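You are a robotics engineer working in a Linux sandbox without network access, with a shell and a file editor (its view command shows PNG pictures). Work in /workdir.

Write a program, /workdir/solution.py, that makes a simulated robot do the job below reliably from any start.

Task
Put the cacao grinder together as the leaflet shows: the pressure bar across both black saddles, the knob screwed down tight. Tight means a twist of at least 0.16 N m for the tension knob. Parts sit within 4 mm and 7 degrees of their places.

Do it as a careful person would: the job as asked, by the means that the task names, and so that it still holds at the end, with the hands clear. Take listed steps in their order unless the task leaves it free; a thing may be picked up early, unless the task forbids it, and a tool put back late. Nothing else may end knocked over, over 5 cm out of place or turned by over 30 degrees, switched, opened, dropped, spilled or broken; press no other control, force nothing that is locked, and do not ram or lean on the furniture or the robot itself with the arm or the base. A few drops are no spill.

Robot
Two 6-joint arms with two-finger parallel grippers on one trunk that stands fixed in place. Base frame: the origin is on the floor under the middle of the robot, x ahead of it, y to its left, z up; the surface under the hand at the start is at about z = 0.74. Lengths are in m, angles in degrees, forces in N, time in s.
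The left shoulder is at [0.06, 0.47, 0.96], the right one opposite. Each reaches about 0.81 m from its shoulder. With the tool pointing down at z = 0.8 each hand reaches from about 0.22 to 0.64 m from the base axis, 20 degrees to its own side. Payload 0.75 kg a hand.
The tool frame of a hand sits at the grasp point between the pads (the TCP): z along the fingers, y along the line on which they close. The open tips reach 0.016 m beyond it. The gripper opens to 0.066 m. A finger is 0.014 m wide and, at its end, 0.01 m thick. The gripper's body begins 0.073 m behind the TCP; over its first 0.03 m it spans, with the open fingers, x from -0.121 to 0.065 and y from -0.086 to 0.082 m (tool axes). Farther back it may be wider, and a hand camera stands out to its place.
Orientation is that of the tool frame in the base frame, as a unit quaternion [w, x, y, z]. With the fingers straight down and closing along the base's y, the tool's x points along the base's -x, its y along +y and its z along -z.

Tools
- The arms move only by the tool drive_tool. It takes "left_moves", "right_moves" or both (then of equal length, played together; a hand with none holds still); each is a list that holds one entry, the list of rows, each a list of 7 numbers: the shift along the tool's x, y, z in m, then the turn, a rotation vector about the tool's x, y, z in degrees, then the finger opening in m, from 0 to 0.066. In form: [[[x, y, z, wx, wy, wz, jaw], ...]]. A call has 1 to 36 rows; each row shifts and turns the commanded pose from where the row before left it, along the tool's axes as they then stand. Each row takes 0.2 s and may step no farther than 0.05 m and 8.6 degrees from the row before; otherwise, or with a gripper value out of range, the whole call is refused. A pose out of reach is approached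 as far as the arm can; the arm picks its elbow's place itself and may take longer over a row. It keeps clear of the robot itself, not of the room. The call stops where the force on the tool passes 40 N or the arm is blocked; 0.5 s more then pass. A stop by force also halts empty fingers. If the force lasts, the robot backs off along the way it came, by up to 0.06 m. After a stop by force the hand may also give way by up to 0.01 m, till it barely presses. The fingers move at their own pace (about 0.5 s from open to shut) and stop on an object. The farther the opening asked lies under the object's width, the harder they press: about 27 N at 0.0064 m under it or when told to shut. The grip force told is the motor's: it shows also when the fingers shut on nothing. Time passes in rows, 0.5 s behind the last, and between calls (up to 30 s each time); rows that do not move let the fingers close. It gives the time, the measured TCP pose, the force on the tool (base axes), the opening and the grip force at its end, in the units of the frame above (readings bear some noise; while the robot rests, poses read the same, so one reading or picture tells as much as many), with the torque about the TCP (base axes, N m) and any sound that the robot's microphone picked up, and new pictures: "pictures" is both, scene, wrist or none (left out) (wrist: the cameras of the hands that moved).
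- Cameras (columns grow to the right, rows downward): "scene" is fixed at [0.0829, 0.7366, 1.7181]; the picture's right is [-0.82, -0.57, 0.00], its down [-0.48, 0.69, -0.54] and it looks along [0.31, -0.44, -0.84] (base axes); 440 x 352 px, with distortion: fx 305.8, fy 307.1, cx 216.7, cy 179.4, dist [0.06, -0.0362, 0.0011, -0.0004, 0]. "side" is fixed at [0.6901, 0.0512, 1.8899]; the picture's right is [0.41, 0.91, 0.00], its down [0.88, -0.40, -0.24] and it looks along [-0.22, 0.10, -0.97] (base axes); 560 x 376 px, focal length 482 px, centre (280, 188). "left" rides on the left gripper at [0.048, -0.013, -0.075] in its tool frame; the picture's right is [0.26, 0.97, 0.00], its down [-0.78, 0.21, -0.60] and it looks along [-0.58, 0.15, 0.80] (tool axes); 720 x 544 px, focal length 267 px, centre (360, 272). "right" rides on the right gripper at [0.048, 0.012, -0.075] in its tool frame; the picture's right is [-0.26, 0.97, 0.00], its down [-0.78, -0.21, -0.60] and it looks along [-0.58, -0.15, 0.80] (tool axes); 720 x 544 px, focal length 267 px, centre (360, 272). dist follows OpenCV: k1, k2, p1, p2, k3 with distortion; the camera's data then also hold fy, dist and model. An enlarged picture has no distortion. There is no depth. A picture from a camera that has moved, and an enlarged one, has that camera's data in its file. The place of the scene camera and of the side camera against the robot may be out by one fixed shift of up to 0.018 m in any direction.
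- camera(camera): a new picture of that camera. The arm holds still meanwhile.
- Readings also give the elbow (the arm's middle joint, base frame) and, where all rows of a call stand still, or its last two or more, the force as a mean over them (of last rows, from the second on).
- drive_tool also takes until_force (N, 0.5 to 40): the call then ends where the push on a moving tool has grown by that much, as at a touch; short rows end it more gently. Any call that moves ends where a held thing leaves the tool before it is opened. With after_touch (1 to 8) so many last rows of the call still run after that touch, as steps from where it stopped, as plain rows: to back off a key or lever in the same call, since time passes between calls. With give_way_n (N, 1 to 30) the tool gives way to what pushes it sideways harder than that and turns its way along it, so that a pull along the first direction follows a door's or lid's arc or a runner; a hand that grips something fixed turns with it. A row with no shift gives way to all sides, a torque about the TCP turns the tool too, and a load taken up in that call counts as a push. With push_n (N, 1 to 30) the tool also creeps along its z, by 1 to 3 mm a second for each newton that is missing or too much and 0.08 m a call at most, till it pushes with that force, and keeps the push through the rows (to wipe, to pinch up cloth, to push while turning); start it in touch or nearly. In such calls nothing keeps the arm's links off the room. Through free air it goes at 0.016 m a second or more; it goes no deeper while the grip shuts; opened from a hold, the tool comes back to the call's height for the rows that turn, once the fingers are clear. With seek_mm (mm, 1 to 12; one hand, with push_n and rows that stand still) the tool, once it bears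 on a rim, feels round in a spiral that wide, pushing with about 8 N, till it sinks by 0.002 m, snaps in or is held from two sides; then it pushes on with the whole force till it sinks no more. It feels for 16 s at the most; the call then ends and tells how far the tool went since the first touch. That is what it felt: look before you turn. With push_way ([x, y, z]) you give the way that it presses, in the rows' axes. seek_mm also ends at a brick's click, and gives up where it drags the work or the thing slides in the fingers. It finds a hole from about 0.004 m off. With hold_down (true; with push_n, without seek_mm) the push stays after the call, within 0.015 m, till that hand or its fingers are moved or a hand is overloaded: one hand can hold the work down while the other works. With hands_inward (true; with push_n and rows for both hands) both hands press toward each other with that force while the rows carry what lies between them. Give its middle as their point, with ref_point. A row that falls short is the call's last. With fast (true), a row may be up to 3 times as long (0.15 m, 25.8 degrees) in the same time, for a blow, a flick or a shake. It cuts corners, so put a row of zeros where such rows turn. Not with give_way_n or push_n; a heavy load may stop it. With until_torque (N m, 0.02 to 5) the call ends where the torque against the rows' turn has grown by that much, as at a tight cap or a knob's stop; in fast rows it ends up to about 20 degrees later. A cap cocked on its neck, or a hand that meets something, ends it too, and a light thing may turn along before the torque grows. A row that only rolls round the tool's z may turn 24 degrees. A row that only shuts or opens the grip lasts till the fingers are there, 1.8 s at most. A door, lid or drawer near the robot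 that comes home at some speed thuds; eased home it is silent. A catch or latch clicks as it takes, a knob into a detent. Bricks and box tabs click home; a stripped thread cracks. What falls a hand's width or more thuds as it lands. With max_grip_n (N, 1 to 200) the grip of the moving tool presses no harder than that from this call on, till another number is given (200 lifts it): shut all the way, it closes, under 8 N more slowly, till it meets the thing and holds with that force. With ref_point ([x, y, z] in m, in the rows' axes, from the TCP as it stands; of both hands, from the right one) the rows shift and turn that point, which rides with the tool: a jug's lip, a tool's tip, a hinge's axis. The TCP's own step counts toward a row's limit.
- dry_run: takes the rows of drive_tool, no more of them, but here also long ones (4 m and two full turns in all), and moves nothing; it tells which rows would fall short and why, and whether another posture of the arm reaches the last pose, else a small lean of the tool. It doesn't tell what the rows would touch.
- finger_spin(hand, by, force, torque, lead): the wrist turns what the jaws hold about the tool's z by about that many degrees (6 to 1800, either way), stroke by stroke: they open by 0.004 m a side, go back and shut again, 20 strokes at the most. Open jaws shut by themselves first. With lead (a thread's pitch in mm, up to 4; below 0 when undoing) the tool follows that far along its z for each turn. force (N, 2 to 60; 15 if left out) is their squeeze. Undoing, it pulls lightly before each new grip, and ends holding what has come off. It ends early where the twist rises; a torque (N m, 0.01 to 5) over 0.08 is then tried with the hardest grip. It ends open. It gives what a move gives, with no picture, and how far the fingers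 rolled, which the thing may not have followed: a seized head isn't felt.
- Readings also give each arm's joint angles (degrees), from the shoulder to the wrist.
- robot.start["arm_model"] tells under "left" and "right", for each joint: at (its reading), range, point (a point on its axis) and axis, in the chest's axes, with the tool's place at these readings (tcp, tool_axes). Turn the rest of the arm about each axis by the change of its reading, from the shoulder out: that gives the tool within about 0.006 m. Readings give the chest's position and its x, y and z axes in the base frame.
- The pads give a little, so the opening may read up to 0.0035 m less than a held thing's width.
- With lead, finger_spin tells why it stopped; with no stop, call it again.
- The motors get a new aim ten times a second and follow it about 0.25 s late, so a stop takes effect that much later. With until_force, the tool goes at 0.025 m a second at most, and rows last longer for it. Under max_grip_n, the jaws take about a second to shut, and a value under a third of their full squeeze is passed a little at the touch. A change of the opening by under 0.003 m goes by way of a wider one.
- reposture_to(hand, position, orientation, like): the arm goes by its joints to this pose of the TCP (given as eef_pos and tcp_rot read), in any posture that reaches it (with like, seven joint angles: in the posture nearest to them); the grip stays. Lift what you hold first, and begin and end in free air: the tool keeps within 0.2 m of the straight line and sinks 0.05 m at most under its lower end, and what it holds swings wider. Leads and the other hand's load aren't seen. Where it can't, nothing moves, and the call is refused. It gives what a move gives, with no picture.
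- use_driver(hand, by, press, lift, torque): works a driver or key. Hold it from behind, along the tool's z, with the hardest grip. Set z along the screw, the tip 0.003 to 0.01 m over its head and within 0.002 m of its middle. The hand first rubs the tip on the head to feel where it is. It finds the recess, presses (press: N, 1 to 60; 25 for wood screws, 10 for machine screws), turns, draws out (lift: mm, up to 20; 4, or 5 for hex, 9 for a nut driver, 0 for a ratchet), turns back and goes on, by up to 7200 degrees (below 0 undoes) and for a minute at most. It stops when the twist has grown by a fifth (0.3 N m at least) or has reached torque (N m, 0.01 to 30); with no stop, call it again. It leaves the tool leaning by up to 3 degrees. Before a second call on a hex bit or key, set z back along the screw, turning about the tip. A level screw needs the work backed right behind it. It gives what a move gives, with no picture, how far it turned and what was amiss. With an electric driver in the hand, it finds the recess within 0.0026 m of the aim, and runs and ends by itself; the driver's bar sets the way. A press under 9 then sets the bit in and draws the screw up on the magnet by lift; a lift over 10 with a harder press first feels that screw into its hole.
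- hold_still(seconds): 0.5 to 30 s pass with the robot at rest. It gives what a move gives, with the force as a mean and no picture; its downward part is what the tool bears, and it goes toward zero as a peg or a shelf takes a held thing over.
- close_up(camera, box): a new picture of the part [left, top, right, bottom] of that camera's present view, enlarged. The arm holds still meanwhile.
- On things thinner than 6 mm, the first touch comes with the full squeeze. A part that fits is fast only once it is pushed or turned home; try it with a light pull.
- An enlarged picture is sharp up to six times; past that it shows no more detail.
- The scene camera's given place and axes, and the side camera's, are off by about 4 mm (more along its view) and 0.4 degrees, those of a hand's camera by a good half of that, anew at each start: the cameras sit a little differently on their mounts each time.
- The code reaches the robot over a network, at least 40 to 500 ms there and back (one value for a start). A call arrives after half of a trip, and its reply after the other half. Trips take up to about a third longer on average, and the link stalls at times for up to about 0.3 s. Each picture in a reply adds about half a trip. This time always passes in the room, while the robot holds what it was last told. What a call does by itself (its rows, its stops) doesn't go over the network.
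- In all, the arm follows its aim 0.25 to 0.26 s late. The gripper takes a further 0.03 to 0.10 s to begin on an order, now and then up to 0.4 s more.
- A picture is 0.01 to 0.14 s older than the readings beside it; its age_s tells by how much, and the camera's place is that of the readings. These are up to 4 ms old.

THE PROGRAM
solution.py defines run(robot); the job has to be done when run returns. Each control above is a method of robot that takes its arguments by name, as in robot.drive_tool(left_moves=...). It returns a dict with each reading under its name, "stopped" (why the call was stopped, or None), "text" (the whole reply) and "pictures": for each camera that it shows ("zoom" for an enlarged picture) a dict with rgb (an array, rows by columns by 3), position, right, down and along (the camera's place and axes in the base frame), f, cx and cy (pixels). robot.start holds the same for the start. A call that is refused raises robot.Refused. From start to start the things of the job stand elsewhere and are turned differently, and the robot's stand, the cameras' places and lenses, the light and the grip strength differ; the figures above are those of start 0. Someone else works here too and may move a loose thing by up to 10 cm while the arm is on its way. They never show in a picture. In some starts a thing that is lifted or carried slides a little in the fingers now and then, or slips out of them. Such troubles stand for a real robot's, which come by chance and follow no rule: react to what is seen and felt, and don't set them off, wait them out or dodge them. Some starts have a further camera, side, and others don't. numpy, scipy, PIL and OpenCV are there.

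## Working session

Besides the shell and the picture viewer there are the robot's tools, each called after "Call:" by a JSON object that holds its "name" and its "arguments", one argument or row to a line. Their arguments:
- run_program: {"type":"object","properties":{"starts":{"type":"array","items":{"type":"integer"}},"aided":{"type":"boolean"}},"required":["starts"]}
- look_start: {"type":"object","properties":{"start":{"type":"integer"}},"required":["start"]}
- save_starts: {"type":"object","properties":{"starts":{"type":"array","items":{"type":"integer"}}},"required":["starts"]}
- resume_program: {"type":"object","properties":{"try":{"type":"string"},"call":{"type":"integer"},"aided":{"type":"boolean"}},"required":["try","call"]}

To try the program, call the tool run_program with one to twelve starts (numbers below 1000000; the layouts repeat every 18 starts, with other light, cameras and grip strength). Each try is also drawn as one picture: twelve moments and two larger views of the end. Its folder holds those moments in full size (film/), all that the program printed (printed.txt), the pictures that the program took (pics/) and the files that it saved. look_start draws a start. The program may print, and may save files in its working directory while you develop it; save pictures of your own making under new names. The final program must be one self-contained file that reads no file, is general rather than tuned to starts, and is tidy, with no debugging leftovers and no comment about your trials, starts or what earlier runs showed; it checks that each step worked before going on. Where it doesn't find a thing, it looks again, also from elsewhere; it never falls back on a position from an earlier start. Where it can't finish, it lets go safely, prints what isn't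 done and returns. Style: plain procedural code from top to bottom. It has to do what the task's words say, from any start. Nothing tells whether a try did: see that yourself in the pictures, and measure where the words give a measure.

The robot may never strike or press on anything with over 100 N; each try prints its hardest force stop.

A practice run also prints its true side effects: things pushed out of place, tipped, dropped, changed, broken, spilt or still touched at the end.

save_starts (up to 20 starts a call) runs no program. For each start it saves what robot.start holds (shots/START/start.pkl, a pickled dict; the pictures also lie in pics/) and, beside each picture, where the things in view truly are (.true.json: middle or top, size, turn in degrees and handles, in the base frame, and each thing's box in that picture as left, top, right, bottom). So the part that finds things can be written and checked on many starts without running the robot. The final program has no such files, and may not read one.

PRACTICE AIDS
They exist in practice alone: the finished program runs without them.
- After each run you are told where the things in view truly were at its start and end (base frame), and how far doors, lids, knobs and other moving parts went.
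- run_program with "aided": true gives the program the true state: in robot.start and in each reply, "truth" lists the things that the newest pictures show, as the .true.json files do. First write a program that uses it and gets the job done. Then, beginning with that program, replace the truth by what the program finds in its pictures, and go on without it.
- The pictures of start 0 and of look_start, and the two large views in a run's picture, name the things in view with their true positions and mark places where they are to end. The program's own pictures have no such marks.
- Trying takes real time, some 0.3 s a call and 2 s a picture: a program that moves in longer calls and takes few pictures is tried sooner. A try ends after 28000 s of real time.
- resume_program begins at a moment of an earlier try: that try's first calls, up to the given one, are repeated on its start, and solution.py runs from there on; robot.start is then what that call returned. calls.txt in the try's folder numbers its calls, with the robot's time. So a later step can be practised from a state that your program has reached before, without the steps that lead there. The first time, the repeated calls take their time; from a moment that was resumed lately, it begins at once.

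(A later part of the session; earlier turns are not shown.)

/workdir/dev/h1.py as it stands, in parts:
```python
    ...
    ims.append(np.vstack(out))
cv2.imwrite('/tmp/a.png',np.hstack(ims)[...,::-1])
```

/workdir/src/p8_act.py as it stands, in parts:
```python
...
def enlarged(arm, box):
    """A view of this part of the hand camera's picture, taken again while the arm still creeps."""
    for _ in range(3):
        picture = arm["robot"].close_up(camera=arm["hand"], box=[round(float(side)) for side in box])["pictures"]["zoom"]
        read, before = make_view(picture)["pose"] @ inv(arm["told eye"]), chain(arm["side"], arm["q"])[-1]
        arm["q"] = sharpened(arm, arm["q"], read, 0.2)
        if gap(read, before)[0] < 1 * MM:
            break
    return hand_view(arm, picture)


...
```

```bash
cd /workdir && awk '/PLAN knob/{p=1} p' runs/038_start28/log.txt | cut -c1-170 | head -60; echo ======; awk '/PLAN knob/{p=1} p' runs/038_start19/log.txt | cut -c1-170 | sed -n '1,75p'
```

```text
[686 1370] PLAN knob right 6.5 final tilt -52 -52 w 37 from [ 491. -234.  766.] to [459. 139. 975.] cpu 407
[688 1376]   travel left True [2.4 0.3 0.1] [-0.1  0.3 -0.1] q [ -0. -21. 104.   0.  98.  -0.]
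[690 1381]   travel right True [2.7 0.7 6.4] [ 0.6 -0.6 -0.1] q [ 46.  30. 107. -75.  51. 122.]
[691 1381]   crept [-0.9  0.  -0.1]
[691 1381]   lying knob [-1.   1.5 -0.4] [ 0.  -0.  -0.4] vs flat [ 0.   0.  -0.4] [0. 0. 0.] 0.57
[692 1384]    vert z 797.8 [-0.5 -0.6  0.6] F [-6.7, -6.3, 4.9] w 45.7 lag [ 0.1  0.1 -0.8 -0.7  0.1  0.5]
[692 1384]   settle [-0.5 -0.6  0.6] -> [-0.5 -0.6  0.6] [ 0.1  0.2 -0.1] 0
[693 1385]    vert z 783.3 [ 0.7 -0.5 -0.5] F [-7.5, -6.5, 4.7] w 45.7 lag [ 0.1 -0.2 -0.6 -0.4 -0.1  0.5]
[694 1386]   settle [ 0.7 -0.5  1. ] -> [0.3 0.1 0. ] [ 0.1  0.1 -0. ] 1
[696 1390]   jaw 0  [(35.8, 8.5), (34.9, 32.4)]
[697 1392]    vert z 842.6 [0.4 0.5 0.2] F [4.0, 3.1, -7.9] w 34.9 lag [ 0.  -2.6 -0.1 -0.3  0.3  0.3]
[697 1392]  pick None
[699 1402]   order moved [-0.1  0.3  1. ]
[699 1402]   travel right True [-0.1 -1.8  2.3] [-0.2 -0.  -0.1] q [ 54.  51.  34.  13.  47. -19.]
[700 1402]   refit knob [ 1.1  2.5 -0.5] [-0.9  1.  -0. ] 0.61
[700 1402]   refit knob [ 1.1  2.5 -0.5] [-0.9  1.  -0. ] 0.61
[700 1402]   refit knob [-0.1  0.3 -0.7] [ 8.2 -3.8 -1.5] 0.53
[700 1402]   refit knob [ 1.2  3.2 -0.5] [-9.7  3.3 -0.3] 0.52
[700 1402]   refit knob [-0.1  0.3 -3.2] [ 4.4 -2.5 -0.4] 0.3
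[700 1402]   refit knob [-0.1  0.1 -2.4] [-2.2 -0.5 -0.8] 0.2
[700 1402]   refit knob [-1.  -1.3 -1.1] [-7.4  3.9 -0.1] 0.22
[700 1402]   refit knob [0.4 1.1 0.4] [-3.   1.8 -0.5] 0.17
[700 1402]   hold change (tool axes) [-1.3 -0.   2.6] [-0.3  1.2  0.5] True
[702 1402]   crept [-0.2  0.   1.3]
[702 1402]   carrier base [-0.5 -0.1  0.4] [ 0.  -0.1  0. ] True
[702 1402]  over None
[703 1407]    vert z 1001.6 [ 1.2  0.7 -5.4] F [13.1, 16.2, 2.9] w 34.9 lag [ 0.  -2.1 -0.4  0.2  0.1 -0.1]
[704 1409]    vert z 996.6 [ 0.7  0.4 -3.1] F [6.6, 9.1, 0.9] w 34.9 lag [ 0.  -1.9 -0.5  0.1  0.1 -0. ]
[706 1411]   settle [ 0.7  0.4 -3.1] -> [-0.  -0.2 -1.9] [-0.2  0.3 -0.1] 2
[707 1413]    vert z 991.6 [0.5 0.2 2.8] F [4.1, 4.7, 0.3] w 34.9 lag [ 0.1 -1.6 -0.2  0.2 -0.1  0.1]
[707 1413]   lower [ 0.5  0.2  2.8  0.2 -0.2  0. ] F [4.1, 4.7, 0.3]
[708 1416]    vert z 984.6 [0.3 0.1 8.1] F [-0.5, -2.0, 12.7] w 34.9 lag [ 0.1 -0.   0.5  0.4 -0.9 -0.6]
[709 1417]   stroke 0 -18 True T [0.14, 0.16, 0.13] F [-11.0, -20.0, 0.6] q6 19 at [  3.   -1.7 233.2] tilt -53
[710 1419]   jaw 46.0 46.1 0.2
[711 1420]    vert z 1004.3 [-0.5  0.1 -4.5] F [-5.7, -10.6, -5.1] w 46.1 lag [-0.  -1.8 -1.3  0.1  0.2 -0.2]
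[712 1422]   jaw 66.0 66.2 0.1
[712 1422]   travel right False [ -6.8  -7.3 -11.4] [  1.7 -58.3  83.1] q [ 59.  49.  40. -17.  42.  18.]
[712 1422] SCREW no way [  0.    0.  207.5] [-0.   0.  47.7]
[712 1422] TROUBLE knob no way seated [455, 136, 974, 0, -26.0]
[714 1429]   travel right True [ 3.5 -0.3 -0.7] [-0.1  0.2 -0.1] q [  0. -21. 104.  -0.  97.   0.]
[714 1429] END cpu 413 rss 537
======
[805 1424] PLAN knob left 1.0 final tilt 15 15 w 37 from [320. 224. 766.] to [446. 158. 976.] cpu 384
[808 1438]   order moved [-1.3  1.5 -1.7]
[808 1438]   travel left True [ 1.   0.7 -0.2] [ 0.3 -0.2  0.4] q [  48.    8.  129.  -15.   34. -150.]
[810 1438]   crept [-2.2  0.3 -0.9]
[810 1438]   lying knob [ 0.6  0.3 -0. ] [0.  0.  0.2] vs flat [-0.2 -0.  -0. ] [ 0. -0.  0.] 0.76
[811 1440]    vert z 798.7 [-0.5  0.6  0.4] F [1.7, -1.6, 5.6] w 45.9 lag [ 0.   0.2  0.   0.4 -0.1 -0.4]
[811 1440]   settle [-0.5  0.6  0.4] -> [-0.5  0.6  0.4] [-0.2 -0.2  0.2] 0
[812 1442]    vert z 784.2 [-0.5 -0.7 -0.6] F [1.8, -2.9, 4.2] w 45.9 lag [ 0.  -0.   0.3 -0.5 -0.2  0.6]
[813 1443]   settle [-0.5 -0.7  0.9] -> [0.3 0.1 0.1] [ 0.1  0.  -0.1] 1
[815 1446]   jaw 0  [(35.8, 5.5), (35.0, 20.6)]
[816 1449]    vert z 843.1 [ 0.3 -0.2  0.4] F [0.1, 0.9, -8.9] w 35.0 lag [ 0.  -2.  -0.9  0.3  0.5  0. ]
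[816 1449]  pick None
[819 1463]   order moved [-0.6  0.9 -2. ]
[819 1463]   travel left True [ 0.1 -0.7 -2.2] [ 0.1  0.3 -0.1] q [ 39.  17.  79.  -0.  72. 167.]
[821 1463]   crept [-2.   0.7 -0.7]
[821 1463]   refit knob [ 0.  -0.6 -1.8] [ 3.6  2.5 -0.7] 0.63
[821 1463]   hold change (tool axes) [0.1 0.5 2. ] [ 0.4 -4.3  0.8] True
[822 1463]   carrier base [ 0.1 -0.3 -0.3] [ 0. -0.  0.] True
[822 1463]  over None
[823 1467]    vert z 1002.9 [-0.8  0.  -4.2] F [8.7, -7.0, 3.0] w 35.0 lag [ 0.  -1.4 -0.3 -0.1  0.2 -0.1]
[824 1468]    vert z 997.9 [-0.3  0.  -0.7] F [7.9, -5.0, 2.7] w 35.0 lag [ 0.1 -1.2 -0.2 -0.1  0.1  0. ]
[824 1468]   settle [-0.4 -0.  -0.7] -> [-0.4 -0.  -0.7] [-0.1  0.1 -0. ] 0
[825 1470]    vert z 992.9 [ 0.5 -0.2  0.5] F [-1.4, 0.3, 1.5] w 35.0 lag [ 0.1 -0.4  0.1  0.  -0.2  0.2]
[825 1470]   lower [ 0.5 -0.2  0.5 -0.   0.  -0. ] F [-1.4, 0.3, 1.5]
[826 1471]    vert z 985.9 [ 1.3 -0.9  3.5] F [3.0, -1.9, 9.3] w 35.0 lag [ 0.  -0.   0.1  0.1  0.2  0. ]
[827 1475]   stroke 0 -102 True T [-0.19, -0.13, 0.04] F [-18.1, 12.2, -4.7] q6 62 at [ -0.    3.2 227.2] tilt 19
[828 1476]   jaw 46.0 46.1 0.0
[829 1478]    vert z 1009.4 [-0.1 -0.1  3.1] F [-18.9, 12.3, -7.0] w 46.1 lag [-0.  -0.7  0.   0.3 -0.4  0.1]
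[830 1479]   jaw 66.0 66.3 0.1
[832 1485]   order moved [ 0.1  0.5 -1.9]
[832 1485]   travel left True [-0.9  0.2 10.1] [-0.7 -0.7  0. ] q [ 39.  29.  57.  -3.  96. 169.]
[834 1485]   crept [-2.3  0.6 -0.9]
[834 1485]   refit knob [ 2.2 -2.3 -1.1] [-0.3  2.  -7.7] 0.34
[834 1485] SCREW not there [  0.    0.  207.5] [  -0.     0.  -156.2]
[836 1492]   order moved [-0.1  0.2 -1. ]
[836 1492]   travel left True [-0.8 -1.2 -1.3] [-0.4  0.   0.1] q [ 44.   5. 103.  -7.  60.  72.]
[838 1492]   look_at [447. 158. 754.] 120 2
[840 1497]   travel left True [ 0.8 -0.  -1.3] [-0.2  0.2  0.1] q [ -0. -22. 105.   0.  97.  -0.]
[842 1502]   travel right True [-0.  -1.2  8.5] [ 0.3 -0.4  0.1] q [ 57.  38.  58.  -1.  54. -65.]
[843 1502]   crept [-0.4  0.1 -0.5]
[844 1502]   look_at [447. 158. 754.] 120 2
[844 1502] FOUND [] missing ['knob']
[846 1512]   travel right True [ 1.8  0.8 -1.1] [0.  0.  0.3] q [  0. -22. 104.   0.  97.  -0.]
[848 1518]   travel left True [-1.  -0.2 -0.1] [ 0.1  0.2 -0.1] q [ 30.   8. 130. -20.  54. -52.]
[850 1518]   crept [-1.4 -1.1 -0.6]
[851 1518]   look_at [308. 412. 750.] 36 2
[853 1522]   travel left True [ 0.7 -1.3 -1.5] [ 0.1  0.5 -0.2] q [  1.  -4. 145.  20.  37. -82.]
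[855 1522]   crept [-1.  -0.8  0.3]
[856 1522]   look_at [308. 412. 750.] 36 2
[856 1522] INSPECT [308. 412. 740.] ['knob'] -> []
[858 1527]   travel left True [-1.4 -0.6  0.8] [-0.2 -0.2 -0.2] q [ -2.   0. 137.  -2.  46. -66.]
[860 1527]   crept [-0.7 -1.3 -0.3]
[861 1527]   look_at [311. 490. 750.] 36 2
[863 1533]   order moved [-0.1  0.3 -1.2]
[863 1533]   travel left True [-0.9  0.   0. ] [-0.3  0.1 -0.2] q [  31.   11.  135.  -35.   57. -100.]
[865 1533]   crept [-2.2 -0.6 -0.7]
[866 1533]   look_at [311. 490. 750.] 36 2
[866 1533] INSPECT [311. 490. 740.] ['knob'] -> []
[868 1538]   travel left True [ 0.4 -0.1 -0.9] [ 0.2  0.4 -0.1] q [ 12.  -4. 146. -28.  38. -92.]
[870 1538]   crept [-1.9 -0.8 -0.7]
[871 1538]   look_at [311. 514. 750.] 36 2
[873 1542]   travel left True [-1.4 -1.2  0.2] [ 0.2  0.  -0. ] q [ -21.    4.  134.   16.   52. -128.]
[875 1542]   crept [-1.2 -1.1  0.1]
[876 1542]   look_at [311. 514. 750.] 36 2
[876 1542] INSPECT [311. 514. 740.] ['knob'] -> []
[876 1542] TROUBLE knob not there  [394, 128, 855, 52, 112.0]
[878 1549]   travel left True [ 0.4  0.3 -4.3] [ 0.1  0.7 -0.1] q [  0. -22. 105.  -0.  97.  -0.]
[885 1557]   crept [-1.9 -0.8  0.1]
[897 1569]   crept [-0.6  0.4  0.4]
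[910 1581]   crept [-1.6  0.8 -1.1]
[916 1591]   crept [-2.1 -0.6 -0.6]
[918 1591] board end 583
[922 1599] board end 583
[935 1611]   crept [-0.4  0.3 -0.4]
[941 1616]   crept [-0.6  0.  -0. ]
```

```bash
cd /workdir && cat > dev/pic.py <<'EOF'
"""pic.py RUN call call ... : montage of the pictures taken at these calls"""
import sys,cv2,glob,os,numpy as np
run=sys.argv[1]; ims=[]
for c in sys.argv[2:]:
    fs=glob.glob(f'/workdir/runs/{run}/ov/{int(c[1:]):03d}_*') if c[0]=='o' else glob.glob(f'/workdir/runs/{run}/pics/{int(c):03d}_zoom.png')
    for f in sorted(fs):
        im=cv2.imread(f); im=cv2.resize(im,(480,363),interpolation=cv2.INTER_AREA); cv2.putText(im,os.path.basename(f)[:-4],(4,16),0,.55,(0,255,255),2); ims.append(im)
n=min(len(ims),3); ims+=[ims[0]*0]*(-len(ims)%n)
cv2.imwrite('/tmp/a.png',np.vstack([np.hstack(ims[i:i+n]) for i in range(0,len(ims),n)]))
EOF
ls runs/038_start19/pics | grep -E "^8[1-4].*png" | tr '\n' ' '; python dev/pic.py 038_start19 o821 822 834
```

```text
812_zoom.png 813_zoom.png 847_zoom.png 848_zoom.png 849_zoom.png 
```

View /tmp/a.png

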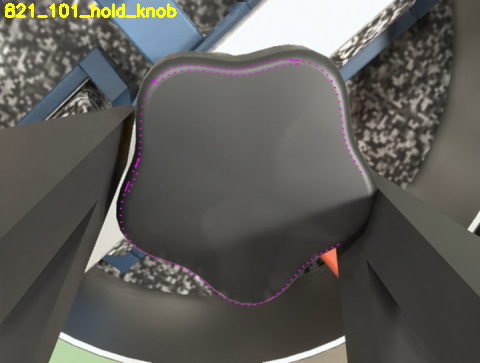

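```bash
cd /workdir && cat > dev/pic.py <<'EOF'
"""pic.py RUN call call ... : montage of the pictures taken at these calls (oNNN: overlays)"""
import sys,cv2,glob,os,numpy as np
run=sys.argv[1]; ims=[]
zooms=sorted(glob.glob(f'/workdir/runs/{run}/pics/*_zoom.png'),key=lambda f:int(os.path.basename(f).split('_')[0]))
calls=[int(l.split()[0]) for l in open(f'/workdir/runs/{run}/calls.txt') if 'close_up' in l]
for c in sys.argv[2:]:
    fs=glob.glob(f'/workdir/runs/{run}/ov/{int(c[1:]):03d}_*') if c[0]=='o' else [zooms[calls.index(int(c))]]
    for f in sorted(fs):
        im=cv2.imread(f); im=cv2.resize(im,(480,363),interpolation=cv2.INTER_AREA); cv2.putText(im,c+' '+os.path.basename(f)[:-4],(4,16),0,.55,(0,255,255),2); ims.append(im)
n=min(len(ims),3); ims+=[ims[0]*0]*(-len(ims)%n)
cv2.imwrite('/tmp/a.png',np.vstack([np.hstack(ims[i:i+n]) for i in range(0,len(ims),n)]))
EOF
python dev/pic.py 038_start19 o810 834 838; grep -h -A1 "refit knob" runs/03[5-8]*/log.txt | grep "hold change" | cut -d')' -f2
```

```text
 [ 0.1 -0.1  2.7] [ 0.4  1.6 -0.2] True
 [ 0.5 -0.1  0.1] [ 0.   1.5 -0.1] True
 [ 0.1 -0.1 -0.4] [ 0.8  1.7 -0.2] True
 [ 0.  -0.  -0.1] [ 0.   0.2 -0. ] True
 [ 0.4  0.1 -0.1] [ 0.1  2.  -0. ] True
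 [ 0.7 -0.3 -0.9] [-0.1  2.4  0.2] True
 [ 0.  -0.1 -0. ] [0.3 0.1 0.1] True
 [ 2.2 -0.4 -2.7] [-0.4  2.  -0. ] True
 [ 1.  -0.2 -0.7] [-0.6  3.9  0.3] True
 [ 0.2 -0.4 -0.2] [-0.1  1.8 -0. ] True
 [-0.2 -0.5 -1.1] [0.5 0.2 0.4] True
 [ 1.  -0.4 -0.6] [-0.5  3.2 -0.1] True
 [0.1 0.5 2. ] [ 0.4 -4.3  0.8] True
 [ 1.1 -0.7 -1.8] [ 0.2  1.6 -0.1] True
 [-1.3 -0.   2.6] [-0.3  1.2  0.5] True
 [-2.7  0.9 -0.6] [-0.3 -2.  -0.5] True
```

View /tmp/a.png

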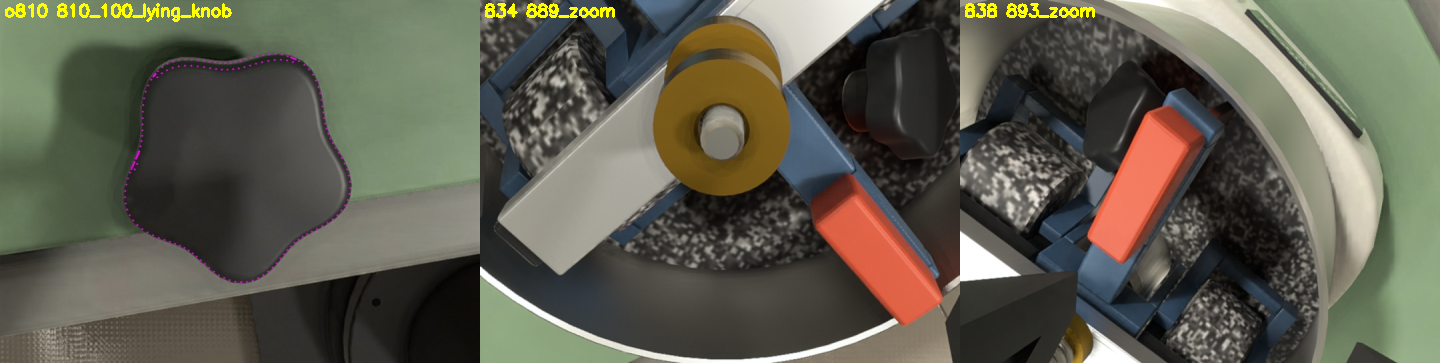

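```bash
cd /workdir && awk '$1=="[592"{p=1} $1=="[763"{p=0} p' runs/038_start25/log.txt | grep -v "crept\|order moved\|CHECKP\|jaw [46]" | cut -c1-135 | awk '/PLAN|over|lower|felt|STOPPED|DONE|TROUB|is_seated|refit|hold change|carrier|settle/' | sed 's/stopped in row//; s/; the comm.*//' | head -90
```

```text
[592 1210] DONE scraper   [449, -104, 759, 85, -120.0]
[592 1210] PLAN scraper left 3.2 final tilt -41 45 w 42 from [ 449. -103.  759.] to [568. 182. 881.] cpu 524
[598 1227]   settle [-1.4  0.   0.5] -> [-1.4  0.   0.5] [ 0.4  0.2 -0.2] 0
[605 1237]   settle [-0.8 -1.7  2.2] -> [-0.3 -0.7  0.6] [-0.3  0.8 -0.4] 6
[612 1252]   refit scraper [-0.9  0.6  0.2] [ 0.1 -0.2 -0.3] 0.84
[612 1252]   hold change (tool axes) [-0.5 -0.5 -0.9] [-0.1  0.2  0.2] True
[613 1252]   carrier cradle [-0.5  0.4  0.1] [-0.   0.3  0.1] True
[613 1252]  over None
[618 1262]   settle [ 1.3 -2.1  0.8] -> [-0.2 -0.6 -0.5] [ 0.1 -0.   0.1] 3
[620 1265]   lower [ 2.1 -2.3 58.4 -0.2 -0.8 -0.3] F [-4.1, 2.3, 4.9]
[621 1280] STOPPED drive_tool  2 (left hand): it sank and bears again, or is held from two sides
[622 1280]   felt [10.9  4.4  1.4  0.1 -1.  -0.3] w 40.9
[627 1286]   refit scraper [ 0.1 -1.   0.1] [ 1.9 -1.1  0.9] 0.49
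[627 1286]  is_seated True
[627 1286] DONE scraper  seated [579, 183, 845, 85, 92.0]
[637 1298] PLAN bar left 3.6 final tilt 30 30 w 22 from [390. 235. 759.] to [567. 247. 913.] cpu 532
[643 1314]   settle [-1.1  1.3 -1.8] -> [-0.2  0.4 -1.2] [0.1 0.2 0.4] 1
[650 1324]   settle [ 1.  -0.4  3.8] -> [ 2.4 -0.8  3.3] [-1.   0.1  0.1] 6
[652 1327]   settle [ 3.8 -1.3  3.3] -> [ 0.1 -0.4 -1.3] [-0.   0.5  0. ] 1
[659 1336] STOPPED drive_tool  2 (left hand): the force on the tool passed its limit at 40 N (the readings are from after
[660 1337]   settle [ 1.  -0.7  3.8] -> [ 3.7 -1.2  3.8] [-0.2  0.4  0. ] 7
[663 1341]   settle [ 3.4 -1.1  0.9] -> [2.4 0.  1.3] [-0.1  0.1 -0.2] 2
[670 1350]   settle [-0.4 -0.7  3.9] -> [ 2.4 -1.5  3.1] [-0.6  0.2 -0.7] 6
[672 1358] STOPPED drive_tool  2 (left hand): the force on the tool passed its limit at 44 N (the readings are from after
[679 1376]   refit bar [-2.   0.5 -0.1] [-0.3  0.3 -0.2] 0.63
[679 1376]   hold change (tool axes) [-1.8 -0.6 -0.9] [-0.4 -0.4  0. ] True
[680 1376]   carrier base [-0.8 -1.4  0.1] [-0.1 -0.1  0. ] True
[680 1376]  over None
[683 1383]   settle [ 0.  -0.8 -0.6] -> [ 0.2 -0.6 -0.7] [-0.   0.3  0.2] 1
[690 1394]   lower [ 0.5  0.   6.2  0.1 -0.6  0.1] F [-7.8, 2.8, 14.5]
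[691 1401] STOPPED drive_tool  2 (left hand): it sank and bears again, or is held from two sides
[692 1402]   felt [-1.3  1.6 -1.  -0.2 -0.7  0.4] w 21.5
[697 1408]   refit bar [ 0.5  0.3 -0.3] [-1.3  0.9  0.1] 0.64
[697 1408]  is_seated True
[697 1408] DONE bar  seated [568, 242, 913, 3, 3.0]
[697 1408] PLAN seat left 2.9 final tilt 7 8 w 26 from [358. 379. 758.] to [566. 246. 922.] cpu 540
[703 1427]   settle [-0.   0.2 -0.7] -> [-0.   0.2 -0.7] [0.1 0.3 0.1] 0
[710 1436]   settle [0.  1.4 1. ] -> [0.3 1.1 1. ] [-0.4  0.1  0.2] 6
[717 1452]   refit seat [-1.   1.8  1.6] [-0.   0.3  0. ] 0.81
[717 1452]   hold change (tool axes) [-1.7 -0.7 -1.9] [-0.2 -0.2 -0. ] True
[718 1452]   carrier base [ 0.9 -0.4  0.4] [-0.   0.   0.1] True
[718 1452]  over None
[725 1465]   settle [-0.9 -1.8  1. ] -> [0.1 0.3 2.4] [ 0.1  0.1 -0.7] 5
[727 1468]   lower [ 2.1 -0.4 42.1 -0.3 -1.   0. ] F [16.7, -6.2, 11.7]
[728 1478] STOPPED drive_tool  2 (left hand): it sank and bears again, or is held from two sides
[729 1480]   felt [ 4.  -3.  35.1 -1.3 -2.3  0. ] w 24.4
[730 1481]   lower [ 1.1 -0.4 35.2 -0.5 -0.9  0. ] F [-0.2, -0.2, 4.5]
[731 1489] STOPPED drive_tool  2 (left hand): it sank and bears again, or is held from two sides
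[732 1490]   felt [ 7.  -7.1 30.1 -1.4 -2.6  0. ] w 24.4
[733 1492]   lower [ 4.1 -6.9 30.7 -1.2 -1.9  0. ] F [15.7, -7.8, 14.3]
[734 1496] STOPPED drive_tool  2 (left hand): it sank and bears again, or is held from two sides
[735 1497]   felt [ 1.  -6.6  3.7 -0.9 -1.   0. ] w 24.4
[736 1499]   lower [ 0.8 -6.3  3.3 -0.7 -0.8  0. ] F [8.0, -5.7, 10.2]
[738 1517]   felt [-1.4 -8.4  0.6 -0.6 -1.7  0. ] w 24.4
[743 1522]   refit seat [-0.8 -0.7 -0.2] [-0.5 -1.2 -0. ] 0.3
[748 1527]   refit seat [ 0.2  5.  -1.9] [-0.3 -0.2 -0. ] 0.18
[753 1533]   refit seat [0.6 1.  0.2] [-0.4  0.8 -0. ] 0.25
[753 1533]  is_seated None
```

```bash
cd /workdir && grep "BIG \[" runs/038_start25/log.txt | cut -c1-250; grep "lying" runs/038_start25/log.txt | cut -c1-120; awk '$1=="[637"{p=1} $1=="[662"{p=0} p' runs/038_start25/log.txt | cut -c1-150;  awk '$1=="[511"{p=1} $1=="[532"{p=0} p' runs/038_start25/log.txt | cut -c1-150 | tail -14
```

```text
[82 113] BIG [('cradle', array([606.,  35.]), np.int64(17), 17), ('base', array([633., 237.]), np.int64(17), 17), ('drum', array([599., 544.]), np.int64(7), 7), ('board', array([525., 249.]), np.int64(30), 30)]
[103 206]   lying runner [ 3.5 13.9 -1.5] [ 0.1  1.3 -9.2] vs flat [ 0.   0.  -1.4] [-0.  0.  0.] 0.3
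[129 257]   lying runner [-0.3 -5.1 -1.1] [-0.1 -9.  -1. ] vs flat [ 0.   0.  -0.8] [-0. -0. -0.] 0.63
[132 294]   lying saddle [ 0.2  0.4 -1.4] [-0.  -0.  -0.2] vs flat [-0.   0.  -1.4] [-0.  0. -0.] 0.62
[152 328]   lying saddle [ 2.7 -2.1 -0.7] [-0.  -0.  -0.4] vs flat [-0.   0.  -0.7] [ 0.  0. -0.] 0.64
[180 444]   lying drum [-0.2 -0.1  0. ] [0.  0.  2.6] vs flat [ 0.   0.1 -0. ] [-0. -0. -0.] 0.66
[214 513]   lying ring [-0.6  0.5  0. ] [ 0. -0.  5.] vs flat [-0. -0.  0.] [ 0. -0. -0.] 0.77
[257 596]   lying cradle [ 0.2  0.4 -0.4] [-0.  -0.  -0.1] vs flat [ 0.  -0.  -0.4] [0. 0. 0.] 0.74
[296 670]   lying runner [ 0.3 -0.7  0. ] [-0.4 -3.  -0.6] vs flat [ 0.1 -0.2  0. ] [-0.  0.  0.] 0.47
[326 723]   lying runner [-0.4  1.1 -1.4] [0.  0.  0.4] vs flat [ 0.  -0.  -1.4] [0. 0. 0.] 0.46
[353 774]   lying runner [-0.5  0.7 -1.4] [-0.1 -6.  -0.7] vs flat [ 0.  -0.  -1.3] [-0.  0. -0.] 0.46
[405 862]   lying saddle [-0.4  0.7  0. ] [0. 0. 0.] vs flat [-0. -0.  0.] [-0.  0.  0.] 0.68
[435 915]   lying saddle [-0.5  0.6 -1.4] [ 0. -0.  0.] vs flat [ 0.  -0.  -1.4] [ 0.  0. -0.] 0.87
[465 979]   lying scraper [ 0.5 -0.1 -1.2] [-0.  -0.  -0.1] vs flat [ 0.   0.  -1.2] [-0. -0. -0.] 0.87
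[482 1007]   lying scraper [-0.5 -1.7 -1.1] [ 0.   0.  -0.2] vs flat [-0.   0.  -1.1] [-0.  0. -0.] 0.85
[488 1028]   lying scraper [ 0.9  1.6 -0.5] [-0. -0.  0.] vs flat [-0.   0.  -0.5] [ 0. -0.  0.] 0.8
[525 1096]   lying scraper [-0.8 -0.7 -0.5] [-1.   0.5  0. ] vs flat [0. 0. 0.] [-0. -0.  0.] 0.86
[570 1176]   lying scraper [-0.2  0.4 -1.3] [-0.2 -1.4 -0.6] vs flat [ 0. -0.  0.] [ 0.  0. -0.] 0.84
[592 1210]   lying scraper [ 0.2  0.3 -0.2] [0.  0.  0.2] vs flat [ 0.  -0.  -0.2] [-0.  0. -0.] 0.87
[597 1225]   lying scraper [ 0.5  1.2 -0.5] [-0.  -0.   0.1] vs flat [ 0.   0.  -0.5] [-0. -0.  0.] 0.72
[641 1310]   lying bar [ 1.2 -0.9  0. ] [ 0. -0.  0.] vs flat [-0.  -0.1  0. ] [ 0.  0. -0.] 0.62
[702 1424]   lying seat [ 0.8  0.3 -0. ] [ 0. -0. -9.] vs flat [-0.   0.1  0. ] [ 0.  0. -0.] 0.79
[766 1559]   lying seat [0.5 0.1 0. ] [-0.   0.  -1.1] vs flat [0. 0. 0.] [-0.  0.  0.] 0.74
[799 1624]   lying spring [-1.   1.4  0. ] [ 0.  -0.  -2.2] vs flat [-0.  0.  0.] [-0.  0.  0.] 0.52
[637 1298]   look_at [391. 236. 754.] 120 2
[637 1298] FOUND ['bar [390 235] 0.68'] missing []
[637 1298] PLAN bar left 3.6 final tilt 30 30 w 22 from [390. 235. 759.] to [567. 247. 913.] cpu 532
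[639 1310]   order moved [-0.2  0.7 -1.8]
[639 1310]   travel left True [-1.9  0.7 -1.4] [ 0.  -0.  -0.1] q [ 24.  14. 128.  57.  24.  86.]
[641 1310]   crept [ 0.7 -1.9  0.3]
[641 1310]   lying bar [ 1.2 -0.9  0. ] [ 0. -0.  0.] vs flat [-0.  -0.1  0. ] [ 0.  0. -0.] 0.62
[642 1313]    vert z 786.2 [-1.1  1.3 -1.8] F [-2.8, 2.6, 3.9] w 31.1 lag [ 0.  -0.1 -0.3  0.3 -0.1 -0. ]
[643 1314]   settle [-1.1  1.3 -1.8] -> [-0.2  0.4 -1.2] [0.1 0.2 0.4] 1
[644 1316]    vert z 771.7 [ 1.  -0.4  2.3] F [-7.8, 2.4, 9.2] w 31.1 lag [ 0.   0.3 -0.5 -0.5 -0.1  0.3]
[650 1324]   settle [ 1.  -0.4  3.8] -> [ 2.4 -0.8  3.3] [-1.   0.1  0.1] 6
[651 1326]    vert z 786.2 [ 3.8 -1.3  3.3] F [7.9, -4.0, -7.5] w 31.1 lag [ 0.1 -2.   0.1 -0.3  0.2  0.7]
[652 1327]   settle [ 3.8 -1.3  3.3] -> [ 0.1 -0.4 -1.3] [-0.   0.5  0. ] 1
[653 1328]    vert z 771.7 [ 1.  -0.7  2.3] F [-2.6, 5.2, 12.1] w 31.1 lag [ 0.1  0.3 -0.3  0.6 -0.3 -0.4]
[659 1336] STOPPED drive_tool stopped in row 2 (left hand): the force on the tool passed its limit at 40 N (the readings are from after the stop); the
[660 1337]   settle [ 1.  -0.7  3.8] -> [ 3.7 -1.2  3.8] [-0.2  0.4  0. ] 7
[661 1339]    vert z 786.2 [ 3.4 -1.1  0.9] F [7.9, -3.2, -7.6] w 30.8 lag [-0.  -2.3  0.5  1.4  0.2 -1.5]
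[663 1341]   settle [ 3.4 -1.1  0.9] -> [2.4 0.  1.3] [-0.1  0.1 -0.2] 2
[664 1343]    vert z 771.7 [-0.4 -0.7  2.4] F [-8.1, 5.4, 12.2] w 31.0 lag [ 0.   0.4 -0.3  1.4 -0.5 -1.3]
[670 1350]   settle [-0.4 -0.7  3.9] -> [ 2.4 -1.5  3.1] [-0.6  0.2 -0.7] 6
[672 1358] STOPPED drive_tool stopped in row 2 (left hand): the force on the tool passed its limit at 44 N (the readings are from after the stop); the
[673 1359]   jaw 0  [(26.0, 5.1), (21.8, 33.1)]
[674 1362]    vert z 830.6 [-1.3 -0.  -0.3] F [1.1, -0.6, -7.5] w 21.8 lag [ 0.  -2.1 -0.7 -0.   0.2  0.3]
[674 1362]  pick None
[677 1376]   order moved [-0.6  0.5 -3.2]
[677 1376]   travel left True [ 0.4 -3.4 -1.2] [-0.3  0.1 -0.4] q [  30.   21.   79.  -17.   53. -140.]
[679 1376]   crept [ 1.5 -1.2 -0.1]
[679 1376]   refit bar [-2.   0.5 -0.1] [-0.3  0.3 -0.2] 0.63
[679 1376]   hold change (tool axes) [-1.8 -0.6 -0.9] [-0.4 -0.4  0. ] True
[680 1376]   carrier base [-0.8 -1.4  0.1] [-0.1 -0.1  0. ] True
[680 1376]  over None
[681 1381]    vert z 991.5 [-0.2 -1.5  1.9] F [2.8, -2.3, 3.7] w 21.5 lag [-0.1 -0.1 -0.1 -0.1 -0.1  0.1]
[682 1382]    vert z 986.5 [ 0.1 -0.9 -0.6] F [1.1, -0.9, 4.0] w 21.5 lag [ 0.  -0.5  0.4 -0.3 -0.6  0.5]
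[683 1383]   settle [ 0.  -0.8 -0.6] -> [ 0.2 -0.6 -0.7] [-0.   0.3  0.2] 1
[684 1386]    vert z 976.8 [-0.4 -0.3 -1.2] F [1.3, -1.2, 3.2] w 21.5 lag [ 0.  -0.3 -0.3 -0.1  0.1  0. ]
[685 1387]    vert z 966.5 [-0.  -0.9  0.9] F [1.2, -2.6, 4.8] w 21.5 lag [ 0.  -0.3  0.1 -0.4 -0.2  0.3]
[686 1388]    vert z 958.5 [-0.6  0.   0.3] F [1.6, -0.5, 3.9] w 21.5 lag [ 0.  -0.2 -0.1 -0.3 -0.1  0.3]
[687 1389]    vert z 949.8 [ 0.3 -0.3  0.5] F [2.9, -0.7, 3.2] w 21.5 lag [ 0.  -0.2 -0.  -0.2 -0.1  0.3]
[688 1391]    vert z 941.3 [-0.7  0.2 -0.4] F [2.5, -2.5, 4.2] w 21.5 lag [ 0.  -0.1 -0.4 -0.   0.2  0.3]
[689 1392]    vert z 931.9 [ 0.1 -0.2  2.3] F [-0.2, -1.1, 10.0] w 21.5 lag [ 0.  -0.   0.  -0.1 -0.3  0.1]
[690 1394]    vert z 927.5 [ 0.4 -0.   6.2] F [-7.8, 2.8, 14.5] w 21.5 lag [-0.1  0.4  0.1  0.4 -0.6 -0.1]
[690 1394]   lower [ 0.5  0.   6.2  0.1 -0.6  0.1] F [-7.8, 2.8, 14.5]
[691 1401] STOPPED drive_tool stopped in row 2 (left hand): it sank and bears again, or is held from two sides; the commanded pose is now the measured
[692 1402]   felt [-1.3  1.6 -1.  -0.2 -0.7  0.4] w 21.5
[693 1404]   jaw 31.0 30.7 0.0
[694 1406]    vert z 1006.8 [-0.6  1.7 -0.5] F [-1.0, 0.9, -7.2] w 30.7 lag [ 0.1 -2.5 -0.8 -0.  -0.1  0. ]
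[695 1408]   jaw 66.0 65.7 0.1
[697 1408]   crept [ 1.9 -1.8  0.9]
[697 1408]   refit bar [ 0.5  0.3 -0.3] [-1.3  0.9  0.1] 0.64
[697 1408]  is_seated True
[697 1408] DONE bar  seated [568, 242, 913, 3, 3.0]
[697 1408] CHECKPOINT 697 {'step': 10}
[697 1408] PLAN seat left 2.9 final tilt 7 8 w 26 from [358. 379. 758.] to [566. 246. 922.] cpu 540
[700 1424]   order moved [ 0.  -0.1 -1.8]
[700 1424]   travel left True [ 0.   0.4 -0.1] [-0.1 -0.2  0.1] q [ 11.   9. 128.  13.  42.  76.]
[702 1424]   crept [-0.3 -1.4 -0.2]
[702 1424]   lying seat [ 0.8  0.3 -0. ] [ 0. -0. -9.] vs flat [-0.   0.1  0. ] [ 0.  0. -0.] 0.79
[703 1427]    vert z 788.4 [-0.   0.2 -0.7] F [3.2, -0.8, 4.5] w 34.2 lag [ 0.1 -0.1  0.5 -0.1 -0.7  0.1]
[703 1427]   settle [-0.   0.2 -0.7] -> [-0.   0.2 -0.7] [0.1 0.3 0.1] 0
[704 1428]    vert z 773.9 [ 0.   1.4 -0.5] F [2.4, 1.3, 7.1] w 34.2 lag [ 0.1 -0.1  0.4  0.4 -0.4 -0.4]
[710 1436]   settle [0.  1.4 1. ] -> [0.3 1.1 1. ] [-0.4  0.1  0.2] 6
[712 1443]   jaw 0  [(31.6, 3.9), (24.6, 32.2)]
[713 1446]    vert z 832.8 [ 0.1  1.2 -0.6] F [-0.6, 0.0, -8.1] w 24.5 lag [ 0.1 -2.1 -0.6  0.2  0.   0.2]
[713 1446]  pick None
[715 1452]   travel left True [ 0.  -0.1  2.4] [-0.3 -0.3  0. ] q [ 22.  34.  52.   5.  84. 161.]
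[717 1452]   crept [ 1.  -2.1  0.2]
[717 1452]   refit seat [-1.   1.8  1.6] [-0.   0.3  0. ] 0.81
[717 1452]   hold change (tool axes) [-1.7 -0.7 -1.9] [-0.2 -0.2 -0. ] True
[718 1452]   carrier base [ 0.9 -0.4  0.4] [-0.   0.   0.1] True
[718 1452]  over None
[719 1457]    vert z 990.2 [-0.8 -2.   5.7] F [7.0, -3.3, 1.4] w 24.5 lag [-0.1 -2.1  0.2 -0.  -0.4 -0.1]
[720 1459]    vert z 985.2 [-0.9 -1.8  1. ] F [7.9, -3.3, 4.9] w 24.5 lag [-0.1 -1.2  0.1 -0.  -0.3 -0.2]
[725 1465]   settle [-0.9 -1.8  1. ] -> [0.1 0.3 2.4] [ 0.1  0.1 -0.7] 5
[726 1467]    vert z 978.6 [ 1.3 -0.2  1.7] F [12.2, -4.4, 7.2] w 24.5 lag [ 0.1 -1.3  0.3  0.1 -0.2  0. ]
[727 1468]    vert z 971.3 [ 2.1 -0.4  7.1] F [16.7, -6.2, 11.7] w 24.5 lag [ 0.1 -0.9  0.6  0.1 -0.1  0. ]
[727 1468]   lower [ 2.1 -0.4 42.1 -0.3 -1.   0. ] F [16.7, -6.2, 11.7]
[728 1478] STOPPED drive_tool stopped in row 2 (left hand): it sank and bears again, or is held from two sides; the commanded pose is now the measured
[729 1480]   felt [ 4.  -3.  35.1 -1.3 -2.3  0. ] w 24.4
[730 1481]    vert z 962.3 [ 1.  -0.4  9.1] F [-0.2, -0.2, 4.5] w 24.4 lag [ 0.1 -0.6  0.4 -0.1 -0.4  0.2]
[730 1481]   lower [ 1.1 -0.4 35.2 -0.5 -0.9  0. ] F [-0.2, -0.2, 4.5]
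[731 1489] STOPPED drive_tool stopped in row 2 (left hand): it sank and bears again, or is held from two sides; the commanded pose is now the measured
[732 1490]   felt [ 7.  -7.1 30.1 -1.4 -2.6  0. ] w 24.4
[733 1492]    vert z 957.3 [ 4.  -6.9  9.6] F [15.7, -7.8, 14.3] w 24.5 lag [-0.3  0.2  0.8 -0.3  0.6  0.1]
[733 1492]   lower [ 4.1 -6.9 30.7 -1.2 -1.9  0. ] F [15.7, -7.8, 14.3]
[734 1496] STOPPED drive_tool stopped in row 2 (left hand): it sank and bears again, or is held from two sides; the commanded pose is now the measured
[735 1497]   felt [ 1.  -6.6  3.7 -0.9 -1.   0. ] w 24.4
[736 1499]    vert z 936.2 [ 0.7 -6.3  3.3] F [8.0, -5.7, 10.2] w 24.4 lag [-0.4 -0.1  0.3 -0.4  0.2  0.1]
[736 1499]   lower [ 0.8 -6.3  3.3 -0.7 -0.8  0. ] F [8.0, -5.7, 10.2]
[738 1517]   felt [-1.4 -8.4  0.6 -0.6 -1.7  0. ] w 24.4
[739 1519]   jaw 35.0 35.2 0.1
[740 1521]    vert z 997.1 [-0.7 -0.1 -5.8] F [-15.0, 7.1, -5.7] w 35.2 lag [ 0.  -0.4 -1.6 -0.   0.7  0. ]
[741 1522]   jaw 66.0 66.3 0.0
[743 1522]   crept [ 1.2 -2.   0.2]
[743 1522]   refit seat [-0.8 -0.7 -0.2] [-0.5 -1.2 -0. ] 0.3
[745 1527]   travel left True [ 0.4 -1.8 -5. ] [ 0.4  0.5 -0.1] q [  9.  30.  64.  32.  80. 156.]
[747 1527]   crept [ 1.2 -1.5  0.4]
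[748 1527]   look_at [567. 245. 923.] 24 2
[748 1527]   refit seat [ 0.2  5.  -1.9] [-0.3 -0.2 -0. ] 0.18
[750 1533]   travel left True [ 1.7 -0.5 -6.1] [0.1 0.5 0.3] q [ 21.  10.  97.   9.  42. 107.]
[752 1533]   crept [-0.1 -1.9 -0.3]
[753 1533]   look_at [567. 245. 923.] 24 2
[753 1533]   refit seat [0.6 1.  0.2] [-0.4  0.8 -0. ] 0.25
[753 1533]  is_seated None
[755 1538]   travel left True [-0.3 -0.7 -1. ] [0.  0.2 0.1] q [ 25.  17.  85.   4.  61. 114.]
[757 1538]   crept [ 0.1 -1.7 -0.4]
[758 1538]   look_at [567. 245. 754.] 120 2
[760 1547]   order moved [-0.3  0.1 -1.2]
[760 1547]   travel left True [-0.5 -0.5 -2.6] [0.3 0.3 0. ] q [ -7.  39.  69.  47.  81. 132.]
[762 1547]   crept [ 1.3 -1.7  0.4]
[763 1547]   look_at [567. 245. 754.] 120 2
[763 1547] FOUND [] missing ['seat']
[763 1547] DONE seat   [567, 211, 844, 180, -93.0]
[763 1547] PLAN seat left 2.9 final tilt 7 8 w 26 from [342. 437. 758.] to [567. 245. 923.] cpu 550
[765 1559]   travel left True [-0.6 -0.  -0.7] [ 0. -0. -0.] q [  7.   9. 128.   1.  48.  -8.]
[766 1559]   lying seat [0.5 0.1 0. ] [-0.   0.  -1.1] vs flat [0. 0. 0.] [-0.  0.  0.] 0.74
[767 1562]    vert z 788.4 [-0.4 -1.2  2.1] F [3.6, -0.1, 4.5] w 35.0 lag [-0.1  0.4  0.2 -0.2 -0.6  0.3]
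[767 1562]   settle [-0.4 -1.2  2.1] -> [-0.4 -1.2  2.1] [-0.1  0.  -0.2] 0
[768 1564]    vert z 773.9 [-0.3 -0.2 -0.6] F [-3.1, 0.6, 9.9] w 35.0 lag [-0.   0.1 -0.2  0.2 -0.5 -0. ]
[771 1567]   settle [-0.3 -0.2  0.9] -> [-0.1 -0.1  0.7] [-0.   0.1 -0.3] 3
[773 1575]   jaw 0  [(30.5, 3.5), (24.1, 33.2)]
[774 1577]    vert z 832.8 [ 0.3 -0.4 -1.6] F [-2.1, 1.0, -8.2] w 24.1 lag [-0.1 -2.  -0.6  0.2  0.1 -0.6]
[774 1577]  pick None
[776 1586]   travel left True [ 1.1 -0.5 -2.7] [-0.1 -0.  -0.2] q [ 22.  36.  50.   5.  85. 161.]
[778 1586]   crept [ 0.9 -1.9 -0.1]
[778 1586]   refit seat [0.8 0.4 2. ] [ 1.   0.9 -0. ] 0.82
[778 1586]   hold change (tool axes) [ 0.6 -0.8 -1.9] [ 0.1 -1.3  0. ] True
[779 1586]   carrier base [-0.6  0.6  0.4] [-0.1 -0.   0. ] True
[779 1586]  over None
[780 1590]    vert z 989.9 [-0.5 -2.1 -3.6] F [14.2, -6.9, 4.5] w 24.1 lag [-0.1 -1.7 -0.2  0.   0.1 -0.2]
[781 1592]    vert z 984.9 [-0.  -1.5 -1.7] F [15.5, -5.3, 4.7] w 24.1 lag [-0.1 -1.7  0.   0.1 -0.  -0.3]
[786 1598]   settle [-0.  -1.5 -1.7] -> [-0.1 -0.3  1.8] [-0.1  0.1 -0.2] 5
[787 1600]    vert z 977.7 [ 0.7 -0.3  1.7] F [3.7, -0.8, 3.3] w 24.1 lag [ 0.1 -1.5  0.3 -0.  -0.2 -0.1]
[788 1602]    vert z 970.4 [ 0.9 -0.4  8.6] F [13.9, -4.7, 14.4] w 24.1 lag [ 0.1 -0.7  0.4 -0.  -0.1 -0.1]
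[788 1602]   lower [ 1.  -0.5 43.1 -0.4 -0.9  0. ] F [13.9, -4.7, 14.4]
[789 1610] STOPPED drive_tool stopped in row 2 (left hand): it sank and bears again, or is held from two sides; the commanded pose is now the measured
[790 1611]   felt [-1.2  2.1  0.2 -1.2 -1.6  0. ] w 24.3
[791 1613]   jaw 35.0 35.1 0.0
[792 1615]    vert z 996.2 [-0.8 -0.2  0.3] F [-9.2, 4.5, -6.4] w 35.1 lag [ 0.  -1.3 -1.   0.   0.2  0.1]
[793 1616]   jaw 66.0 66.2 0.0
[795 1616]   crept [ 1.2 -2.1 -0. ]
[795 1616]   refit seat [-0.1 -0.2 -0.8] [ 2.6 -0.1 -0.2] 0.9
[795 1616]  is_seated True
[795 1616] DONE seat  seated [568, 242, 922, 3, -87.0]
[795 1616] CHECKPOINT 795 {'step': 11}
[795 1616] PLAN spring left 2.1 final tilt 22 22 w 18 from [626. 392. 764.] to [566. 246. 937.] cpu 554
[797 1624]   order moved [-1.6  0.3 -2.5]
[797 1624]   travel left True [-0.4 -2.2 -1.5] [-0.   0.3 -0.5] q [-1. 48. 63. 26. 64. 95.]
[799 1624]   crept [ 0.4 -1.7 -0.3]
[799 1624]   lying spring [-1.   1.4  0. ] [ 0.  -0.  -2.2] vs flat [-0.  0.  0.] [-0.  0.  0.] 0.52
[800 1627]    vert z 788.8 [-0.2 -1.8  1.2] F [4.4, 0.2, 3.6] w 27.1 lag [-0.1 -0.6  0.7  0.3 -0.9 -0.3]
[801 1628]   settle [-0.2 -1.8  1.2] -> [-1.  -0.9  1.2] [-0.   0.3 -0.2] 1
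[802 1630]    vert z 774.3 [-0.2 -1.5  0.3] F [-15.5, -0.3, 3.8] w 27.1 lag [-0.  -0.5 -0.5  0.1 -0.5  0. ]
[808 1638]   settle [-0.2 -1.5  1.8] -> [ 0.2 -1.9  0.6] [ 0.7 -0.1 -0.1] 6
[810 1641]   jaw 0  [(18.1, 4.5), (17.5, 30.9)]
[811 1644]    vert z 833.2 [ 0.7 -2.   0.5] F [1.8, 0.5, -7.6] w 17.5 lag [-0.2 -3.  -0.7  0.3  0.2 -0.1]
[811 1644]  pick None
[814 1656]   travel left True [-0.9 -1.6 -2.5] [-0.   0.1 -0.4] q [  31.   32.   58.  -17.   78. -114.]
[816 1656]   crept [ 1.9 -0.6  0.1]
[816 1656]   refit spring [-1.1 -0.3 -1.8] [ 0.7 -1.3  0. ] 0.65
[816 1656]   hold change (tool axes) [-1.5 -0.4  1.3] [-0.1  1.4 -0.1] True
[817 1656]   carrier base [-0.   0.2 -0.3] [ 0. -0.  0.] True
[817 1656]  over None
[818 1660]    vert z 994.1 [-2. -1.  4.] F [-8.4, 2.6, -0.6] w 17.5 lag [-0.1 -0.8 -0.2 -0.  -0.3  0.3]
[819 1662]    vert z 989.1 [ 0.3 -2.1  7.9] F [6.0, -2.5, 5.0] w 17.5 lag [-0.1 -0.9  0.4  0.  -0.4  0.3]
[823 1667]   settle [ 0.3 -2.1  7.8] -> [ 0.6 -0.3 -0.2] [-0.3 -0.2 -0.2] 4
[824 1669]    vert z 979.9 [-0.9 -1.8 -0.3] F [9.4, -6.3, 3.9] w 17.5 lag [-0.1 -1.4 -0.1 -0.2 -0.1  0.3]
[825 1671]    vert z 970.7 [-0.5 -1.1 -0.6] F [-5.4, 4.8, -0.7] w 17.5 lag [-0.1 -0.5 -0.   0.  -0.2 -0.1]
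[826 1672]    vert z 961.1 [-0.5 -1.   2.4] F [3.2, -0.6, 5.5] w 17.5 lag [-0.1 -0.4  0.2  0.  -0.5 -0.1]
[827 1673]    vert z 954.5 [-0.5 -0.9  1.8] F [0.3, -1.4, 5.3] w 17.5 lag [-0.1 -0.3  0.3  0.1 -0.6 -0. ]
[828 1674]    vert z 948.1 [-0.9 -0.8  1. ] F [2.2, -2.3, 5.3] w 17.5 lag [-0.1 -0.3  0.2  0.1 -0.6 -0.2]
[828 1674]   lower [-0.9 -0.8  1.   0.  -0.   0. ] F [2.2, -2.3, 5.3]
[829 1676]   jaw 27.4 27.3 0.1
[830 1678]    vert z 1006.4 [-0.5 -0.1 -5.6] F [-12.5, 7.9, -7.1] w 27.3 lag [ 0.  -0.5 -1.8  0.2  1.  -0.6]
[831 1680]   jaw 66.0 65.8 0.0
[833 1680]   crept [ 1.9 -0.8  0.3]
[833 1680]   refit spring [ 0.5 -0.5  0. ] [ 1.3  0.3 -0. ] 0.7
[833 1680]  is_seated True
[833 1680] DONE spring  seated [569, 242, 936, 3, 124.0]
[833 1680] CHECKPOINT 833 {'step': 12}
[835 1687]   travel left True [ 1.4 -1.1  0.7] [ 0.1  0.1 -0.5] q [  0. -22. 104.  -0.  98.  -0.]
[842 1695]   crept [ 2.4 -0.8  0.3]
[850 1707]   crept [-0.2 -0.4 -0.5]
[854 1710]   crept [-0.2 -0.5 -0.6]
[858 1714]   crept [-0.2 -0.2 -0.7]
[867 1724]   crept [ 0.5 -2.  -0.1]
[873 1736]   crept [ 2.  -1.2  0.9]
[875 1736] board end 667
[879 1744] board end 667
[881 1749]   crept [-0.2 -0.4 -0.5]
[911 1785]   crept [-0.2 -1.1 -0.7]
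[914 1792] SURVEY
[914 1792] FOUND [] missing ['seat']
[916 1809]   crept [-0.2 -0.4 -0.4]
[921 1816]   crept [ 2.1 -1.3  0.1]
[933 1832]   crept [-0.  -0.5 -0.6]
[937 1835]   crept [ 0.  -0.3 -0.6]
[941 1839]   crept [-0.3 -0.  -0.5]
[946 1845]   crept [ 0.2 -2.4 -0.7]
[952 1857]   crept [ 1.8 -1.1  0.7]
[954 1857] board end 667
[958 1866] board end 667
[981 1891]   crept [-0.5  0.1  0.4]
[985 1897]   crept [ 0.3 -0.7 -0.1]
[989 1907]   crept [-0.2 -0.8 -0.3]
[992 1913] SURVEY
[992 1913] FOUND [] missing ['seat']
[999 1933]   crept [ 2.1 -0.7  0.2]
[1011 1948]   crept [-0.4 -0.5 -0.4]
[1015 1952]   crept [ 0.1 -0.4 -0.7]
[1024 1962]   crept [ 0.5 -1.9 -0. ]
[1030 1973]   crept [ 1.6 -1.2  0.9]
[1032 1973] board end 667
[1036 1982] board end 667
[1043 1993]   crept [ 0.1  0.6 -0.4]
[1068 2024]   crept [-0.3 -1.2 -0.6]
[1071 2030] SURVEY
[1071 2030] FOUND [] missing ['seat']
[1071 2030] GAVE UP seat
[1071 2030] END cpu 614 rss 537
[520 1082]  is_seated True
[520 1082] DONE scraper  seated [567, 304, 881, 0, 91.0]
[520 1082] CHECKPOINT 520 {'step': 8}
[520 1082] PLAN scraper right 10.8 relay tilt 7 11 w 42 from [ 577. -175.  757.] to [ 449. -103.  759.] cpu 507
[522 1090]   travel left True [ 2.6  1.  -0.3] [ 0.1  0.  -0. ] q [ -0. -22. 104.  -0.  97.  -0.]
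[524 1096]   travel right True [0.8 0.6 8.4] [ 0.6 -0.4 -0.3] q [ 34.  58.  37.  -4.  84. -97.]
[525 1096]   crept [-0.2 -0.8 -0.3]
[525 1096]   lying scraper [-0.8 -0.7 -0.5] [-1.   0.5  0. ] vs flat [0. 0. 0.] [-0. -0.  0.] 0.86
[526 1099]    vert z 786.9 [ 7.1  3.1 22.4] F [10.3, 7.0, 19.7] w 49.9 lag [ 0.   1.5  0.5  0.2 -0.4  0.2]
[528 1101] STOPPED drive_tool stopped in row 2 (right hand): the force on the tool passed its limit at 40 N (the readings are from after the stop); th
[529 1102]   order moved [0.6 0.4 1.1]
[529 1102]   settle [ 7.1  3.1 22.4] -> [ 8.3  4.  23.6] [ 1.  -2.6 -0.1] 3
[530 1105]    vert z 772.4 [12.3  5.5 35.5] F [4.2, 3.3, 30.1] w 50.1 lag [ 0.1  3.1  0.9  0.3 -0.2  0.1]
[531 1107] STOPPED drive_tool stopped in row 2 (right hand): the force on the tool passed its limit at 40 N (the readings are from after the stop); th
```

```bash
cd /workdir && ls runs/038_start25/ov | grep -E "^(51|52|627|64)" | tr '\n' ' '; python dev/pic.py 038_start25 $(ls runs/038_start25/ov | grep -E "^(5[12][0-9]|627|64[0-9])" | cut -c1-3 | sort -u | sed 's/^/o/')
```

```text
520_52_seated_scraper.jpg 525_53_lying_scraper.jpg 627_62_seated_scraper.jpg 641_63_lying_bar.jpg 
```

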